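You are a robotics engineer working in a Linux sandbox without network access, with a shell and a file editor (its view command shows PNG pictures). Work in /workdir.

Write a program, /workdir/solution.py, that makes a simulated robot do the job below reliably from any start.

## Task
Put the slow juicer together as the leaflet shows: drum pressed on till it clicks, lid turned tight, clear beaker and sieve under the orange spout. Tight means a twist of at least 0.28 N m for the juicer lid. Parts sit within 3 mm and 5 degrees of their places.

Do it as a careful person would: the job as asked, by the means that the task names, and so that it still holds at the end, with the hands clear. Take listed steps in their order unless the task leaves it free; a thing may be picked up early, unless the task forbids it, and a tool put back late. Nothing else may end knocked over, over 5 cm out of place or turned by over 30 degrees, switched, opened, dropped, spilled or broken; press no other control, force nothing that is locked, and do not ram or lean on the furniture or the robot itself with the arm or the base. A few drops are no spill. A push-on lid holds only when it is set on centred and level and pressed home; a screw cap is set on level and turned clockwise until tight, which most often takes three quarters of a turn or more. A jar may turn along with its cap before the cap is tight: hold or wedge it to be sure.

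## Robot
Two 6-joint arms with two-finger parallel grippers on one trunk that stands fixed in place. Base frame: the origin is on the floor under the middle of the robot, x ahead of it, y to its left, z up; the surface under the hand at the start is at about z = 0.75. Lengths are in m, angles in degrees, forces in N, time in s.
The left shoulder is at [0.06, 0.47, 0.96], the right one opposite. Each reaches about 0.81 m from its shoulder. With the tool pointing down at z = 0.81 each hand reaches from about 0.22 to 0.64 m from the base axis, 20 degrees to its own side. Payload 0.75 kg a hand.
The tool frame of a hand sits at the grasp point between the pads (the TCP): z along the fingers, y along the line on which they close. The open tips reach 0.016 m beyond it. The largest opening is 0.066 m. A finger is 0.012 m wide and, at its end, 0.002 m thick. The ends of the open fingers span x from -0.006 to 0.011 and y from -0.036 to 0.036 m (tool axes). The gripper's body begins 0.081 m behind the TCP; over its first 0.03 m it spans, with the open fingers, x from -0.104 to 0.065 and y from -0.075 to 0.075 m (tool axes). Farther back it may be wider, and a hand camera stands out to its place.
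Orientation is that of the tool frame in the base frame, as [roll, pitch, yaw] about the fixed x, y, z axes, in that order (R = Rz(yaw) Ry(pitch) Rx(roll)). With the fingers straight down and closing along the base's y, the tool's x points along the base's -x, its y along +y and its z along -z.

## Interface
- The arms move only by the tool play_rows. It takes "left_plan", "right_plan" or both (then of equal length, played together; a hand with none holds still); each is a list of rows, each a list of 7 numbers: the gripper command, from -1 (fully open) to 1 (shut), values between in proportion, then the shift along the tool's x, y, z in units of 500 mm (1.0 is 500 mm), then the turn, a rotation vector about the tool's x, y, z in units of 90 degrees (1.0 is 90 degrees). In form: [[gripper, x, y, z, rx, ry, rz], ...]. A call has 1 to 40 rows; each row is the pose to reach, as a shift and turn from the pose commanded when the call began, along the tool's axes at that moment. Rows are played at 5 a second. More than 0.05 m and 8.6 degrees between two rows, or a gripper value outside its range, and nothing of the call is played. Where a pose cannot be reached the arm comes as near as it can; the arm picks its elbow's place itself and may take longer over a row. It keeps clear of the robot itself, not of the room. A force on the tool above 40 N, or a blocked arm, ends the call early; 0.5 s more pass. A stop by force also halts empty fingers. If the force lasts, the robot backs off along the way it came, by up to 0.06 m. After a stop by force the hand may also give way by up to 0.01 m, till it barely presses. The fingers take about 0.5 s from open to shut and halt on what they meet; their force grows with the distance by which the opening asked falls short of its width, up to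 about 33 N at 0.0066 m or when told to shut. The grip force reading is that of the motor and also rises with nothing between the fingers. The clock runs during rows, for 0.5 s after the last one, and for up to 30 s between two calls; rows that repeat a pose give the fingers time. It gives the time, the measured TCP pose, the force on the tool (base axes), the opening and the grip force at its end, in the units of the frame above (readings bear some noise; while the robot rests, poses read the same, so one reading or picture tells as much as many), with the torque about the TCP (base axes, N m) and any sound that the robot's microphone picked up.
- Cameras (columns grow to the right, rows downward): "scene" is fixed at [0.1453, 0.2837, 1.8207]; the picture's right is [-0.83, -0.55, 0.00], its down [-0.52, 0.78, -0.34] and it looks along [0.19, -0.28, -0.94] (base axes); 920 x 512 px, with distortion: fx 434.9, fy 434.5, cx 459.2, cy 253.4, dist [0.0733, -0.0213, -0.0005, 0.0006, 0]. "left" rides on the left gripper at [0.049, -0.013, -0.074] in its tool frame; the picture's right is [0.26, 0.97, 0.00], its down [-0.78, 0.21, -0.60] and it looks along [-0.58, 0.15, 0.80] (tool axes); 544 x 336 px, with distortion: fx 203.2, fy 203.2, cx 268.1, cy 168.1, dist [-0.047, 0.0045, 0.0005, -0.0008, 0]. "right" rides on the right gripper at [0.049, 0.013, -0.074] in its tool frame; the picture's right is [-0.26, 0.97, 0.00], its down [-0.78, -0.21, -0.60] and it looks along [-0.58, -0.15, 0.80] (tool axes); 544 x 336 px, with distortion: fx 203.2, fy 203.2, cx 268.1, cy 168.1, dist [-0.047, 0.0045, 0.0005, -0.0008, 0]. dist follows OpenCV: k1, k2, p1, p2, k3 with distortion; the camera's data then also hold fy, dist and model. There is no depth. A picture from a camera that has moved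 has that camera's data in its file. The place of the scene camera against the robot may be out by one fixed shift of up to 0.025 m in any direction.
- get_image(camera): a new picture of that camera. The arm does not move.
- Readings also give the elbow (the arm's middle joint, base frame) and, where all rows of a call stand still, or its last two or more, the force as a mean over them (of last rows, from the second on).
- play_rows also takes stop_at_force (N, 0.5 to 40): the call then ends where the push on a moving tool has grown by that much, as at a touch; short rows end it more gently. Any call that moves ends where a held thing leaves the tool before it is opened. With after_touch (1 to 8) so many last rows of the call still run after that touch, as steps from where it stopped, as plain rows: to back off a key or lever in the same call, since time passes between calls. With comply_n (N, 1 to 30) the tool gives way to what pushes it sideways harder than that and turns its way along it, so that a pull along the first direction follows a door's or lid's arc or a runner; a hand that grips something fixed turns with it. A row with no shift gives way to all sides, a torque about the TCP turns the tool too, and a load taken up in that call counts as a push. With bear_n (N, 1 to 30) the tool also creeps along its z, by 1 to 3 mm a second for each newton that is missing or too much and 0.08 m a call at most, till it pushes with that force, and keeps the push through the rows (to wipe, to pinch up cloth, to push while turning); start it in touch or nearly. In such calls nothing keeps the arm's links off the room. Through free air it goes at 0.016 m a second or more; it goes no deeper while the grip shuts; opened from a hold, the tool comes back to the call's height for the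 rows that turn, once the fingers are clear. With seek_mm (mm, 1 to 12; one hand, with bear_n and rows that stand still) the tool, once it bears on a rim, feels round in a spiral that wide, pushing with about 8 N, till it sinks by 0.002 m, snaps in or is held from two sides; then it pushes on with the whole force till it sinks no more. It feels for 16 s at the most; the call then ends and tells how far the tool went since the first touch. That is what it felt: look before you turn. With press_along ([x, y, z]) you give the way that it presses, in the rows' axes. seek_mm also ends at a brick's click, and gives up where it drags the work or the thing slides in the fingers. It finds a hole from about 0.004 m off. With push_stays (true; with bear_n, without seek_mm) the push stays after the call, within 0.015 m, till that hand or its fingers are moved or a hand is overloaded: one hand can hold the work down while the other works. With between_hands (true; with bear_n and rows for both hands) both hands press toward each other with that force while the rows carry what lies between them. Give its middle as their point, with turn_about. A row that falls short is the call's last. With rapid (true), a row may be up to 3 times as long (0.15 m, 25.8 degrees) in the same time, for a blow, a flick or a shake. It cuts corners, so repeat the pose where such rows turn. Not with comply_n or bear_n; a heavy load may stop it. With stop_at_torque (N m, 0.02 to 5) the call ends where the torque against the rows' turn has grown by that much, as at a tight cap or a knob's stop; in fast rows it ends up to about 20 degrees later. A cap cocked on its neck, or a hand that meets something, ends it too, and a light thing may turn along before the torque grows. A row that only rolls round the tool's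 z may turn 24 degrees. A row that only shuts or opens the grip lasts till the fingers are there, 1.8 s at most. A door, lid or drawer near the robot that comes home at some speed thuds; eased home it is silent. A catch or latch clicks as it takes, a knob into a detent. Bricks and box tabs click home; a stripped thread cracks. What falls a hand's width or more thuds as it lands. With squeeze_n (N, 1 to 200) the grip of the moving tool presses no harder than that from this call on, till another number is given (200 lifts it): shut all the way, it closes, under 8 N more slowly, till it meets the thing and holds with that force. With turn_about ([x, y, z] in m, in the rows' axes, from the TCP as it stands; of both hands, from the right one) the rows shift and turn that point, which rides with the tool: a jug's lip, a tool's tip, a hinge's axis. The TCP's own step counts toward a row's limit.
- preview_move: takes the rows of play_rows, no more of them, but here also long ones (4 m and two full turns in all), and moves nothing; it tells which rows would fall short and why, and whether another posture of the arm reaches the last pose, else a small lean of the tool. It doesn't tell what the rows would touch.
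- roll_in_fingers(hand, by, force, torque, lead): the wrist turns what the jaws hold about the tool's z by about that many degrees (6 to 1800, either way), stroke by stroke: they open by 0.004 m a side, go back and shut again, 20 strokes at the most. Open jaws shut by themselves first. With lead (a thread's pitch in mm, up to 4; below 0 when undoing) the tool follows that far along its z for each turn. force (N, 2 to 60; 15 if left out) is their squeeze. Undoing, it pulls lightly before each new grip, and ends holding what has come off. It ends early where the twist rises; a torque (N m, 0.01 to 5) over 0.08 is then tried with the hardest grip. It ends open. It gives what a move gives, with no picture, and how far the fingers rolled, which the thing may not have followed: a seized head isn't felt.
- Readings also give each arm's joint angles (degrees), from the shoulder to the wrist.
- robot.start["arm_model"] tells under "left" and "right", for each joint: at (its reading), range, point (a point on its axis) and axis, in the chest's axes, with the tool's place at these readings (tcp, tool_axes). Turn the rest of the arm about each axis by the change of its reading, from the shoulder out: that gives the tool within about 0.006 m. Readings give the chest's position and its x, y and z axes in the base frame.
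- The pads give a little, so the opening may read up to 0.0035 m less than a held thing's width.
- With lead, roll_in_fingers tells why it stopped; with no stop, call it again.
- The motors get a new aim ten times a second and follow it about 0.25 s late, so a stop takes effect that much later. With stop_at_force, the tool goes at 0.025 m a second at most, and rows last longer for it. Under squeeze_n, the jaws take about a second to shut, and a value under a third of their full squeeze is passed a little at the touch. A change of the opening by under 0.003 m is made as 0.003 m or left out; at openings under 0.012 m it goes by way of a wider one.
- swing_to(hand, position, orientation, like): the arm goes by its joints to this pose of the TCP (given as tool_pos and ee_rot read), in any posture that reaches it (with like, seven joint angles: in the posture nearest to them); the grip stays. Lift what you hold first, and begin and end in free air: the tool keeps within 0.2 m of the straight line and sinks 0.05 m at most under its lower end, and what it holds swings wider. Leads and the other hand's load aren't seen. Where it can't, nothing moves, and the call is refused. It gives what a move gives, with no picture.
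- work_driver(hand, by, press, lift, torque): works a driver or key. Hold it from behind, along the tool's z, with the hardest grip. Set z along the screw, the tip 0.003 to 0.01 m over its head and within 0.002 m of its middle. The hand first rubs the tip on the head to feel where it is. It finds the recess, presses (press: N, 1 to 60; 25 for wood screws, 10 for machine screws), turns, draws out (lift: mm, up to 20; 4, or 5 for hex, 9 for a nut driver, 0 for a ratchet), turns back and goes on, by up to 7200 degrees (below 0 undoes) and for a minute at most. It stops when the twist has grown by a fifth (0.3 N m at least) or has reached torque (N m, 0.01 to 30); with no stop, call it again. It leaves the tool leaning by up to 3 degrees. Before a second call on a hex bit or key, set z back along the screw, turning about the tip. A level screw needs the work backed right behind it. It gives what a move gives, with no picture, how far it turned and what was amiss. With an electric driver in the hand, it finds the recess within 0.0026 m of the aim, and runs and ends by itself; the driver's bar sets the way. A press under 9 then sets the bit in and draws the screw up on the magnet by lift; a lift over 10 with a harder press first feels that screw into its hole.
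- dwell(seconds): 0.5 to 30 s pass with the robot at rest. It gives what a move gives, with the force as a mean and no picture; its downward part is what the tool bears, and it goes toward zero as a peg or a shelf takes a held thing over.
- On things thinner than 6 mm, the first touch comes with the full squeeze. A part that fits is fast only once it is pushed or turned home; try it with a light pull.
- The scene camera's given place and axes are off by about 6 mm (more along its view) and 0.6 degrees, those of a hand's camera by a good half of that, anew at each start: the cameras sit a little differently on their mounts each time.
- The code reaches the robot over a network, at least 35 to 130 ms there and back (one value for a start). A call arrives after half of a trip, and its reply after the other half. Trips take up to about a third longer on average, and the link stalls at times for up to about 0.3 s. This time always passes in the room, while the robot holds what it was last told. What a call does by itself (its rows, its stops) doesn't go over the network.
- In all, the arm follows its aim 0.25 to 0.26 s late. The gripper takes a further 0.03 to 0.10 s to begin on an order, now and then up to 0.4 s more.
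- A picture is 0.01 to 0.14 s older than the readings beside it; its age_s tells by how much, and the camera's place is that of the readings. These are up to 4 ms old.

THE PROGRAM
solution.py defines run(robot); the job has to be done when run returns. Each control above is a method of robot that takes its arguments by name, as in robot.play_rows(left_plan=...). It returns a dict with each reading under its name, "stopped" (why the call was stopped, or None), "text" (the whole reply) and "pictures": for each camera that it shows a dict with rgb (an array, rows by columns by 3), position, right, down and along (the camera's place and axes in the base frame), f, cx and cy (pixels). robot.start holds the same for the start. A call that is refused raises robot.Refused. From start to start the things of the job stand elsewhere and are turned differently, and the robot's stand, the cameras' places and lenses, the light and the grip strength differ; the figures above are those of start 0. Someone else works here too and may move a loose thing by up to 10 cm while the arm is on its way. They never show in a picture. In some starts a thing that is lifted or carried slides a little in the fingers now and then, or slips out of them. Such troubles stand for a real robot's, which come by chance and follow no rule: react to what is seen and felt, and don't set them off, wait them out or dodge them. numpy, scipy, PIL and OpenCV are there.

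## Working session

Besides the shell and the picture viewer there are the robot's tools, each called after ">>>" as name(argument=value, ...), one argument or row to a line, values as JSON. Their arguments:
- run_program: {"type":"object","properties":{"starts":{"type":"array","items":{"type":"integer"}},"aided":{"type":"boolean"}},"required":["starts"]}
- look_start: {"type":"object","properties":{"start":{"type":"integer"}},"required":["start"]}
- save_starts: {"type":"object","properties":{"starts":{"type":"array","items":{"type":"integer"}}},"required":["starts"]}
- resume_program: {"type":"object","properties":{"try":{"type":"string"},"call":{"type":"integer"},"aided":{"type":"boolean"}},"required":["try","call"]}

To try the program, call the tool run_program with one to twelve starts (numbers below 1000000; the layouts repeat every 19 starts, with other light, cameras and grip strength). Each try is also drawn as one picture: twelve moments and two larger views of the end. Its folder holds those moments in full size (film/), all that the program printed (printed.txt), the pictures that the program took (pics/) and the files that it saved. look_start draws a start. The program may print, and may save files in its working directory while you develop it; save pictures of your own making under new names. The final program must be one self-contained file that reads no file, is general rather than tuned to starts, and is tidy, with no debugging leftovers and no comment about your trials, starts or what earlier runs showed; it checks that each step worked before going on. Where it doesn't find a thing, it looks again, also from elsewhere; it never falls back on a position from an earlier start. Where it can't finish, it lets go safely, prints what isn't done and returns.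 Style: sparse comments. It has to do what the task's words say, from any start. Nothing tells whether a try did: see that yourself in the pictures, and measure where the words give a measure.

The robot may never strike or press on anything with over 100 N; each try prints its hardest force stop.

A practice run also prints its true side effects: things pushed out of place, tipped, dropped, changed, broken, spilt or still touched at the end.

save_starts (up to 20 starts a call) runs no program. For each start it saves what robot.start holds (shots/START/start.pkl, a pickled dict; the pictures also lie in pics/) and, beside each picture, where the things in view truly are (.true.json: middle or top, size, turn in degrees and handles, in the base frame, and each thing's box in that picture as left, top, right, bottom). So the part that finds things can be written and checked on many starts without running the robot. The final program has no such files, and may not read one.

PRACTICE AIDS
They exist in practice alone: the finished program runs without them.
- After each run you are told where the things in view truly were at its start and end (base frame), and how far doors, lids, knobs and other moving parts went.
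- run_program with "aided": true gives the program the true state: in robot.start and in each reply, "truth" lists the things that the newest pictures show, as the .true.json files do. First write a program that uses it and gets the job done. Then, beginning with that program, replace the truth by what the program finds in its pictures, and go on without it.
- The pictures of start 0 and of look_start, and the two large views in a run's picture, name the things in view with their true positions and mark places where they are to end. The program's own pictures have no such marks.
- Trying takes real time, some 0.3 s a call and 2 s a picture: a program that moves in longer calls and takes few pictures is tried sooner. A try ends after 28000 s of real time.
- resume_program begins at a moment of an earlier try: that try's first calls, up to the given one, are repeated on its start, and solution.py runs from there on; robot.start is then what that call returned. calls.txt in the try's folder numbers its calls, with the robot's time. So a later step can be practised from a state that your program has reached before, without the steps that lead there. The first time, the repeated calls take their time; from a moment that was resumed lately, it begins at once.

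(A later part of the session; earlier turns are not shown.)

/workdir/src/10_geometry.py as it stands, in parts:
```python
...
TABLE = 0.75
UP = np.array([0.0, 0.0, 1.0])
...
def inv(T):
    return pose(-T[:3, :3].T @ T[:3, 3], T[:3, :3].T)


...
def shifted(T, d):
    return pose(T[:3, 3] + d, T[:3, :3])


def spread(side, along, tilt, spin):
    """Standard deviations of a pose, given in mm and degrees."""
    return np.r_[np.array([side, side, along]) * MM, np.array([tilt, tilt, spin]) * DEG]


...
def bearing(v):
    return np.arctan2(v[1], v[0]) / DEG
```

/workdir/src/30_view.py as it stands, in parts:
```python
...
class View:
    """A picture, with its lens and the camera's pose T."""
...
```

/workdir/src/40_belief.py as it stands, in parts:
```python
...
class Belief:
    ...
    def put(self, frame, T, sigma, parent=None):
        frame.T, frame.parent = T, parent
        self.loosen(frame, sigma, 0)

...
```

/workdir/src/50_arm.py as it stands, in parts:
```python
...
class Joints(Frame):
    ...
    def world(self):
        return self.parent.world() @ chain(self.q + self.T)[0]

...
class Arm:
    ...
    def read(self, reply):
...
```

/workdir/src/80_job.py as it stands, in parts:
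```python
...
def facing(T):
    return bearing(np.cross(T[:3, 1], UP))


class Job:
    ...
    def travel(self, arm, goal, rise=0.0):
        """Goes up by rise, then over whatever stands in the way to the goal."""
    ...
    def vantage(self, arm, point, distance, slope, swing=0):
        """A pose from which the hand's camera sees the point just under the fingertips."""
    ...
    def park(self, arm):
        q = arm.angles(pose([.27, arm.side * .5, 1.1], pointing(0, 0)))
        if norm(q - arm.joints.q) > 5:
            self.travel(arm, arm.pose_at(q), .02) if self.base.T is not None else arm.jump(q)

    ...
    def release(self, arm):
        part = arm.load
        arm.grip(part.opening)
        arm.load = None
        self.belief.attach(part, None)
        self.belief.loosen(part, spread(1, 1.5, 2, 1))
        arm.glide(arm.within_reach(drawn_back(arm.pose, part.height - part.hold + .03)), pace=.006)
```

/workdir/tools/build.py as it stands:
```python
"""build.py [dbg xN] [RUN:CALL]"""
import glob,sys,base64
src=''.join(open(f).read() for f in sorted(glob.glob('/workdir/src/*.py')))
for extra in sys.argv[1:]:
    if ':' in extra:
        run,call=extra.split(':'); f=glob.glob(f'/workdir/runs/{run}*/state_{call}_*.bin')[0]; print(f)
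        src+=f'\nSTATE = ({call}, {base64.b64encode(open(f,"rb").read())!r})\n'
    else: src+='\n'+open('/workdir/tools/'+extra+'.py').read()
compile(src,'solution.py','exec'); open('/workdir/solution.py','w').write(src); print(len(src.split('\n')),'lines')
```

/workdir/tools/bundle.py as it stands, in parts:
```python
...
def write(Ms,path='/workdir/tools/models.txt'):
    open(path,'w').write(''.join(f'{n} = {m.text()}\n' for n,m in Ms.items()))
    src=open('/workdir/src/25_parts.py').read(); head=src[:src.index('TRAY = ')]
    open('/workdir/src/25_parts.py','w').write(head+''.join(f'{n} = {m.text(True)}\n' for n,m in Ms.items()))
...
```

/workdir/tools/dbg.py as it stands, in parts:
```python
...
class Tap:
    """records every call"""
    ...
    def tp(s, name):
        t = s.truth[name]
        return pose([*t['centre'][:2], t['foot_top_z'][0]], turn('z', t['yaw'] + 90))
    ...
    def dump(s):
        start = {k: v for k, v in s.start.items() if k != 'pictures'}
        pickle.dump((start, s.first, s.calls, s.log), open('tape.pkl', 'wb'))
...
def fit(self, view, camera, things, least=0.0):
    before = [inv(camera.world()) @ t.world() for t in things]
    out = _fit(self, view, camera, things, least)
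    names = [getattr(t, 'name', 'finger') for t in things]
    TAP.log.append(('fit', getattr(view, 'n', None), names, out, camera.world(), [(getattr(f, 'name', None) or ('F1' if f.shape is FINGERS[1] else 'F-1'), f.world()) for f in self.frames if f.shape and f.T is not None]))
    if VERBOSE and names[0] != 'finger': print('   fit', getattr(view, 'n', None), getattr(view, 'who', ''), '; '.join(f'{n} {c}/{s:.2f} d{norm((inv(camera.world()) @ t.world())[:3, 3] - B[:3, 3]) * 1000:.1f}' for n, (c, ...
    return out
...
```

>>> resume_program(
  try="015_start5",
  call=327,
  aided=true,
)

```text
start 5: the program ran to its end; ended at 677 s after 119 calls; force stops 0; side effects: none; picture: runs/016_start5/film.png
truly, at the start (base frame, m): slow juicer base middle [0.55, 0.005, 0.813], turned -90.0 degrees; green wiper cage middle [0.499, 0.208, 0.781], turned -90.0 degrees; clear juice beaker middle [0.387, 0.414, 0.786], turned -90.0 degrees; froth sieve middle [0.387, 0.32, 0.769], turned -90.0 degrees; orange seal middle [0.387, 0.238, 0.759], turned -90.0 degrees; cone strainer middle [0.496, -0.321, 0.786], turned -90.0 degrees; black pulp beaker middle [0.496, -0.415, 0.786], turned -90.0 degrees; brown auger middle [0.378, -0.205, 0.788], turned -90.0 degrees; cream feed cone middle [0.384, -0.297, 0.771], turned -90.0 degrees; black pusher middle [0.384, -0.391, 0.79], turned -90.0 degrees; juicing drum middle [0.499, 0.365, 0.779], turned -90.0 degrees; juicer lid middle [0.49, -0.211, 0.796], turned -90.0 degrees; right juicer tray middle [0.44, -0.305, 0.756], turned -90.0 degrees; left juicer tray middle [0.445, 0.31, 0.756], turned -90.0 degrees; bar spoon middle [0.575, -0.36, 0.754], turned 88.0 degrees; blue ice cream ball middle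 [0.663, -0.27, 0.779], turned -10.0 degrees
truly, at the end (base frame, m): slow juicer base middle [0.414, 0.004, 0.813], turned -82.0 degrees; green wiper cage middle [0.417, 0.003, 0.883], turned -105.0 degrees; clear juice beaker middle [0.4, 0.097, 0.794], turned -113.0 degrees; froth sieve middle [0.399, 0.097, 0.819], turned -93.0 degrees; cone strainer middle [0.415, 0.003, 0.888], turned -56.0 degrees; brown auger middle [0.414, 0.004, 0.9], turned -80.0 degrees; cream feed cone middle [0.414, 0.004, 0.979], turned -41.0 degrees; black pusher middle [0.415, 0.004, 0.975], turned -80.0 degrees; juicing drum middle [0.414, 0.005, 0.875], turned -81.0 degrees; juicer lid middle [0.414, 0.004, 0.932], turned -147.0 degrees; juicer leaflet middle [0.755, 0.005, 0.883], turned -90.0 degrees; right juicer tray middle [0.44, -0.305, 0.756], turned -90.0 degrees; paper straw middle [0.595, 0.63, 0.858], turned 145.0 degrees; left juicer tray middle [0.445, 0.31, 0.756], turned -90.0 degrees; paper straw middle [0.602, 0.636, 0.858], turned 134.0 degrees; paper straw middle [0.623, 0.581, 0.858], turned -84.0 degrees
-0.17  0.24  0.14] F [-5.8, -8.6, -4.7] w 26.3
     move 429 r 1 by [-0.2, 2.2, -1.5] miss [0.3, -1.0, -0.9] [-0.   -0.02  0.15 -0.26  0.09  0.16] F [0.4, -0.7, -1.4] w 26.3
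     move 430 r 3 by [-0.3, 1.1, -7.1] miss [0.6, 0.0, -1.9] [ 0.01  0.13  0.12 -0.15 -0.14  0.11] F [3.2, 4.3, 1.5] w 26.3
  want 49.0 at [0.6, -0.3, 47.1] [3.2 4.3 1.5]
     move 431 r 2 by [-0.6, 0.0, -3.1] miss [-0.3, -0.5, -1.6] [ 0.   -0.14  0.51 -0.04 -0.27  0.06] F [3.4, 6.2, 1.1] w 26.3
  want 44.0 at [-0.4, -0.6, 42.4] [3.4 6.2 1.1]
     move 432 r 4 by [0.3, 0.6, -10.4] miss [-1.1, -0.4, 0.7] [ 0.   -0.26  0.3   0.19 -0.05 -0.07] F [1.5, 2.4, -0.2] w 26.3
  want 32.0 at [-1.3, -0.1, 32.7] [ 1.5  2.4 -0.2]
     move 433 r 5 by [1.1, 0.5, -12.7] miss [-0.2, -0.9, -0.5] [ 0.01 -0.14  0.29 -0.14 -0.05  0.29] F [4.0, 3.9, 1.7] w 26.3
  want 20.0 at [-0.4, -0.9, 19.5] [4.  3.9 1.7]
     move 434 r 4 by [0.3, 0.9, -11.5] miss [-0.4, -0.7, -3.0] [ 0.04 -0.05  0.6  -0.18 -0.34  0.22] F [3.9, 5.8, 1.2] w 26.3
  want 8.0 at [-0.6, -1.0, 5.0] [3.9 5.8 1.2]
      435 pusher true [-0.1, -1.0, 195.0] 2 -80.0 belief [-0.6, -0.6, 196.1] 0.2 
     move 436 r 1 by [0.4, 0.8, -2.0] miss [-0.7, -0.5, -1.7] [ 0.04 -0.05  0.34 -0.06 -0.1   0.15] F [0.6, 2.1, -0.1] w 26.3
  want 3.0 at [-0.9, -0.6, 1.3] [ 0.6  2.1 -0.1]
      437 pusher true [0.0, 0.0, 191.0] 2 -80.0 belief [-0.9, -0.2, 192.4] 0.1 
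     move 438 r 2 by [0.7, 0.5, -3.3] miss [-0.9, -0.7, 0.8] [ 0.04 -0.13 -0.01 -0.05  0.33  0.13] F [-3.5, -4.3, -2.2] w 26.3
  want -2.0 at [-1.1, -0.7, -1.2] [-3.5 -4.3 -2.2]
      439 pusher true [0.0, 0.0, 189.0] 2 -80.0 belief [-1.2, -0.4, 189.9] 0.1 
     move 440 r 2 by [0.9, 0.7, -2.8] miss [0.1, 0.1, 2.2] [ 0.02 -0.21  0.01 -0.07 -0.11  0.1 ] F [2.4, 2.1, 2.7] w 26.3
  want -4.0 at [0.4, 0.3, -1.7] [2.4 2.1 2.7]
      441 pusher true [1.1, 0.9, 189.0] 1 -80.0 belief [0.4, 0.7, 189.4] 0.5 
   fit 442 r pusher 91/0.55 d0.3; feed cone 146/0.71 d0.4; lid 109/0.68 d0.3; drum 56/0.41 d0.3; base 6/0.45 d0.5
pusher true [1.1, 0.9, 189.0] 1 -80.0 belief [0.1, 0.9, 189.1] 0.4 
     move 444 r 7 by [-12.9, -15.4, 35.7] miss [-0.7, -0.6, -0.9] [ 0.03 -0.08  0.24 -0.03  0.04  0.11] F [0.8, 0.4, -0.7] w 47.3
   fit 445 r feed cone 195/0.75 d0.4; lid 111/0.67 d0.4; drum 66/0.40 d0.4; base 19/0.39 d0.4
   fit 446 r pusher 78/0.55 d1.8; feed cone 195/0.76 d0.1; lid 111/0.66 d0.1; drum 66/0.40 d0.1; base 19/0.34 d0.1
RESULT pusher true [1.0, -0.1, 189.0] 0 -80.0 belief [1.3, 1.1, 187.7] 0.2 
== [446] end  cpu 5
```

```bash
cd /workdir && grep -v "     move" runs/016_start5/printed.txt | cut -c1-220
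```

```text
  turn 10 lag -0.29 [0.7, 0.6, -0.1] [7.6 7.6 1.7] [-0.16  0.24  0.14] tw 0.16 44.8 | ([0.0, 0.0, 143.0], 0, -68.0) ([0.414, 0.004, 0.813], [0.75, 0.876], -82.0, 0)
  turn 20 lag -0.23 [1.2, 0.9, -0.3] [ 6.8  9.  -0.7] [0.02 0.18 0.09] tw 0.09 44.8 | ([0.0, 0.0, 142.0], 0, -78.0) ([0.414, 0.004, 0.813], [0.75, 0.876], -82.0, 0)
  turn 30 lag 0.02 [1.4, 0.8, -0.8] [4.2 3.6 2.6] [-0.14  0.2   0.07] tw 0.07 44.8 | ([0.0, 0.0, 142.0], 0, -88.0) ([0.414, 0.004, 0.813], [0.75, 0.876], -82.0, 0)
  turn 40 lag 0.01 [1.3, 0.6, -1.1] [-6.  -8.7 -0.1] [ 0.26 -0.12  0.06] tw 0.07 44.9 | ([0.0, 0.0, 142.0], 0, -98.0) ([0.414, 0.004, 0.813], [0.75, 0.876], -82.0, 0)
  turn 50 lag 0.23 [1.2, 0.5, -0.9] [-2.7 -6.5 -0.3] [ 0.02 -0.26  0.1 ] tw 0.12 44.9 | ([0.0, 0.0, 141.0], 0, -108.0) ([0.414, 0.004, 0.813], [0.75, 0.876], -82.0, 0)
  turn 60 lag 0.18 [1.3, 0.5, -1.2] [-2.7 -6.6 -0.6] [-0.23 -0.01  0.16] tw 0.18 44.9 | ([0.0, 0.0, 141.0], 0, -118.0) ([0.414, 0.004, 0.813], [0.75, 0.876], -82.0, 0)
  turn 70 lag 0.44 [1.3, 0.3, -1.6] [-2.8 -8.8 -0.3] [-0.19  0.08  0.29] tw 0.33 44.9 | ([0.0, 0.0, 141.0], 0, -128.0) ([0.414, 0.004, 0.813], [0.75, 0.876], -82.0, 0)
   fit 349 r lid 277/0.54 d1.0; drum 122/0.52 d0.7; base 2/0.16 d0.9
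lid true [0.0, 0.0, 141.0] 0 -128.0 belief [1.5, -0.4, 138.6] 0.2 
   fit 351 r lid 277/0.51 d1.4; drum 67/0.31 d0.8; base 44/0.27 d0.8
regrip 0.045 -2.5
== [354] regrip  cpu 1
  turn 80 lag -0.27 [0.9, 0.5, -2.6] [8.2 7.7 1.7] [-0.19  0.58  0.38] tw 0.40 45.0 | ([0.0, 0.0, 140.0], 0, -138.0) ([0.414, 0.004, 0.813], [0.75, 0.876], -82.0, 0)
  turn 90 lag 0.17 [1.1, 0.6, -2.8] [8.4 7.7 0.2] [0.02 0.43 0.4 ] tw 0.42 45.0 | ([0.0, 0.0, 140.0], 0, -147.0) ([0.414, 0.004, 0.813], [0.75, 0.876], -82.0, 0)
  turn 100 lag 0.80 [3.0, 1.5, -3.1] [11.1  9.1  0.9] [0.18 0.6  1.17] tw 1.17 44.8 | ([0.0, 0.0, 140.0], 0, -148.0) ([0.414, 0.004, 0.813], [0.75, 0.876], -82.0, 0)
  turn 110 lag 0.38 [3.4, 1.9, -3.3] [7.9 7.3 2.4] [-0.01  0.2   0.61] tw 0.61 45.1 | ([0.0, 0.0, 140.0], 0, -148.0) ([0.414, 0.004, 0.813], [0.75, 0.876], -82.0, 0)
  turn 120 lag 0.43 [1.4, 0.1, -3.4] [-4.4 -8.6  0.5] [0.35 0.22 0.96] tw 0.98 44.6 | ([0.0, 0.0, 140.0], 0, -148.0) ([0.414, 0.004, 0.813], [0.75, 0.876], -82.0, 0)
  turn 130 lag 0.89 [2.0, 0.4, -3.5] [-3.8 -8.3  0.7] [0.11 0.02 0.86] tw 0.89 45.1 | ([0.0, 0.0, 140.0], 0, -148.0) ([0.414, 0.004, 0.813], [0.75, 0.876], -82.0, 0)
  turn 140 lag 0.56 [3.2, 1.0, -3.5] [-1.9 -6.7  0.2] [0.26 0.02 0.74] tw 0.76 44.6 | ([0.0, 0.0, 140.0], 0, -148.0) ([0.414, 0.004, 0.813], [0.75, 0.876], -82.0, 0)
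  turn 150 lag 0.76 [1.4, -0.1, -3.5] [ -4.1 -11.1  -0.4] [0.12 0.03 0.93] tw 0.98 45.0 | ([0.0, 0.0, 140.0], 0, -148.0) ([0.414, 0.004, 0.813], [0.75, 0.876], -82.0, 0)
   fit 372 r lid 279/0.54 d2.9; drum 136/0.51 d0.7; base 2/0.23 d0.8
lid true [0.0, 0.0, 140.0] 0 -147.0 belief [0.1, -0.1, 138.7] 0.6 
   fit 374 r lid 280/0.51 d0.6; drum 75/0.34 d0.3; base 46/0.29 d0.3
regrip 0.0448 -2.7
== [377] regrip  cpu 1
  turn 160 lag 1.51 [1.9, 3.5, -3.1] [13.   9.8  0.1] [-0.06  0.41  1.2 ] tw 1.22 44.8 | ([0.0, 0.0, 140.0], 0, -148.0) ([0.414, 0.004, 0.813], [0.75, 0.876], -82.0, 0)
   fit 382 r lid 264/0.57 d2.9; drum 83/0.36 d0.9; base 61/0.42 d1.0
RESULT lid true [0.0, 0.0, 140.0] 0 -147.0 belief [0.6, 2.5, 137.8] 1.1 
== [382] before feed cone  cpu 2
feed cone right cost 0.24 25 0 0 50
   fit 384 r feed cone 243/0.89 d0.6
   fit 386 r feed cone 272/0.81 d0.2
   fit 393 r feed cone 262/0.66 d5.0
held w 0.0576 ([0.387, -0.294, 0.797], [0.779, 0.814], -90.0, 1) [ 0.393 -0.292  0.778] 1.77431148676289
   fit 395 r feed cone 263/0.59 d0.0; lid 172/0.64 d1.3; drum 67/0.39 d0.6; base 19/0.51 d0.9
   fit 397 r feed cone 263/0.58 d0.1; lid 172/0.62 d0.5; drum 75/0.38 d0.4; base 28/0.46 d0.5
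feed cone true [-3.2, -1.6, 230.0] 1 -40.0 belief [-1.7, 0.4, 227.2] 1.0 
== [397] over feed cone  cpu 2
  want 8.0 at [0.2, -0.6, 10.3] [1.5 2.4 0.5]
      402 feed cone true [-1.3, -1.8, 224.0] 1 -40.0 belief [0.3, 0.6, 220.7] 1.4 
  want 3.0 at [-1.2, 0.1, 3.4] [ 2.7  2.1 -2.4]
      404 feed cone true [-0.1, -1.0, 216.0] 1 -40.0 belief [1.8, 1.2, 213.8] 1.6 
  want -2.0 at [-1.2, -0.9, 0.3] [-3.6 -3.9 -5. ]
      406 feed cone true [-1.0, 0.1, 213.0] 1 -40.0 belief [1.1, 2.0, 210.7] 1.7 
  want -4.0 at [-1.5, 0.5, -1.5] [7.6 7.7 5.7]
      408 feed cone true [-0.1, -1.0, 212.0] 1 -40.0 belief [2.2, 1.2, 208.8] 1.6 
   fit 409 r feed cone 264/0.61 d0.3; lid 154/0.66 d0.5; drum 78/0.35 d0.3; base 24/0.41 d0.4
feed cone true [-0.1, -1.0, 212.0] 1 -40.0 belief [2.2, 1.3, 208.9] 1.4 
   fit 412 r lid 129/0.68 d0.3; drum 77/0.39 d0.4; base 32/0.37 d0.4
   fit 413 r feed cone 274/0.75 d1.9; lid 134/0.64 d0.3; drum 77/0.37 d0.3; base 28/0.43 d0.3
RESULT feed cone true [-0.1, -1.0, 212.0] 0 -40.0 belief [-0.1, 0.6, 211.1] 0.2 
== [413] before pusher  cpu 3
pusher right cost 4.18 30 0 40 50
   fit 415 r pusher 95/0.85 d0.4
   fit 417 r pusher 112/0.83 d0.3
   fit 422 r pusher 124/0.74 d2.2
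held w 0.0263 ([0.382, -0.39, 0.815], [0.778, 0.851], -90.0, 0) [ 0.386 -0.39   0.78 ] 1.6325260321174937
   fit 424 r pusher 125/0.74 d0.1; feed cone 131/0.73 d0.6; lid 11/0.71 d0.5; drum 9/0.50 d0.5; base 5/0.92 d0.4
   fit 426 r pusher 125/0.73 d0.1; feed cone 148/0.68 d0.2; lid 14/0.70 d0.3; drum 13/0.58 d0.3; base 1/0.98 d0.3
pusher true [-3.0, 0.4, 257.0] 1 -80.0 belief [-4.1, 1.5, 257.9] 0.6 
== [426] over pusher  cpu 4
  want 49.0 at [0.6, -0.3, 47.1] [3.2 4.3 1.5]
  want 44.0 at [-0.4, -0.6, 42.4] [3.4 6.2 1.1]
  want 32.0 at [-1.3, -0.1, 32.7] [ 1.5  2.4 -0.2]
  want 20.0 at [-0.4, -0.9, 19.5] [4.  3.9 1.7]
  want 8.0 at [-0.6, -1.0, 5.0] [3.9 5.8 1.2]
      435 pusher true [-0.1, -1.0, 195.0] 2 -80.0 belief [-0.6, -0.6, 196.1] 0.2 
  want 3.0 at [-0.9, -0.6, 1.3] [ 0.6  2.1 -0.1]
      437 pusher true [0.0, 0.0, 191.0] 2 -80.0 belief [-0.9, -0.2, 192.4] 0.1 
  want -2.0 at [-1.1, -0.7, -1.2] [-3.5 -4.3 -2.2]
      439 pusher true [0.0, 0.0, 189.0] 2 -80.0 belief [-1.2, -0.4, 189.9] 0.1 
  want -4.0 at [0.4, 0.3, -1.7] [2.4 2.1 2.7]
      441 pusher true [1.1, 0.9, 189.0] 1 -80.0 belief [0.4, 0.7, 189.4] 0.5 
   fit 442 r pusher 91/0.55 d0.3; feed cone 146/0.71 d0.4; lid 109/0.68 d0.3; drum 56/0.41 d0.3; base 6/0.45 d0.5
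pusher true [1.1, 0.9, 189.0] 1 -80.0 belief [0.1, 0.9, 189.1] 0.4 
   fit 445 r feed cone 195/0.75 d0.4; lid 111/0.67 d0.4; drum 66/0.40 d0.4; base 19/0.39 d0.4
   fit 446 r pusher 78/0.55 d1.8; feed cone 195/0.76 d0.1; lid 111/0.66 d0.1; drum 66/0.40 d0.1; base 19/0.34 d0.1
RESULT pusher true [1.0, -0.1, 189.0] 0 -80.0 belief [1.3, 1.1, 187.7] 0.2 
== [446] end  cpu 5
```

```bash
cd /workdir
python3 - <<'EOF'
s=open('/workdir/src/80_job.py').read()
s=s.replace("return bearing(T[:3, 1]) - 90","return bearing(np.cross(T[:3, 1], UP))")
open('/workdir/src/80_job.py','w').write(s)
EOF
cat > tools/x8.py <<'EOF'
VERBOSE=0
def run(robot):
    tap=Tap(robot); out=[]
    try:
        job=Job(tap); b=job.belief
        for a in job.arms: job.park(a)
        r=tap.get_image(camera='scene'); out.append(('scene',r['pictures']['scene']))
        for t in job.trays+[job.base]:
            if t.name in tap.truth: b.put(t,tap.tp(t.name),spread(8,.5,.1,2)); t.T[2,3]=TABLE
        for t,s in zip(job.trays,(1,-1)):
            if t.T is None: b.put(t,shifted(job.base.T,[-.115,.315*s,0]),spread(12,.5,.1,2))
        for a,tray in zip(job.arms,job.trays):
            for k, (offset, slope, swing) in enumerate(((0, 15, 0), (.06, 35, 15), (-.06, 40, -35))):
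                job.travel(a, job.vantage(a, tray.place + [0, a.side * offset, .02], .3 if k == 0 else .25, slope, a.side * swing))
                pic=tap.get_image(camera=a.name)['pictures'][a.name]; v=View(pic); v.T=a.camera.world()
                f=b.fit(v,a.camera,a.fingers,.2); g=b.fit(v,a.camera,[tray],.2); print(a.name,k,f,g)
                out.append((a.name,pic,inv(tray.world())@v.T,inv(a.camera.world())@a.pose,a.width,g))
            job.park(a)
    except Exception: print(traceback.format_exc())
    pickle.dump((out,tap.truth),open('survey.pkl','wb'))
EOF
python3 tools/build.py dbg x8
```

```text
996 lines
```

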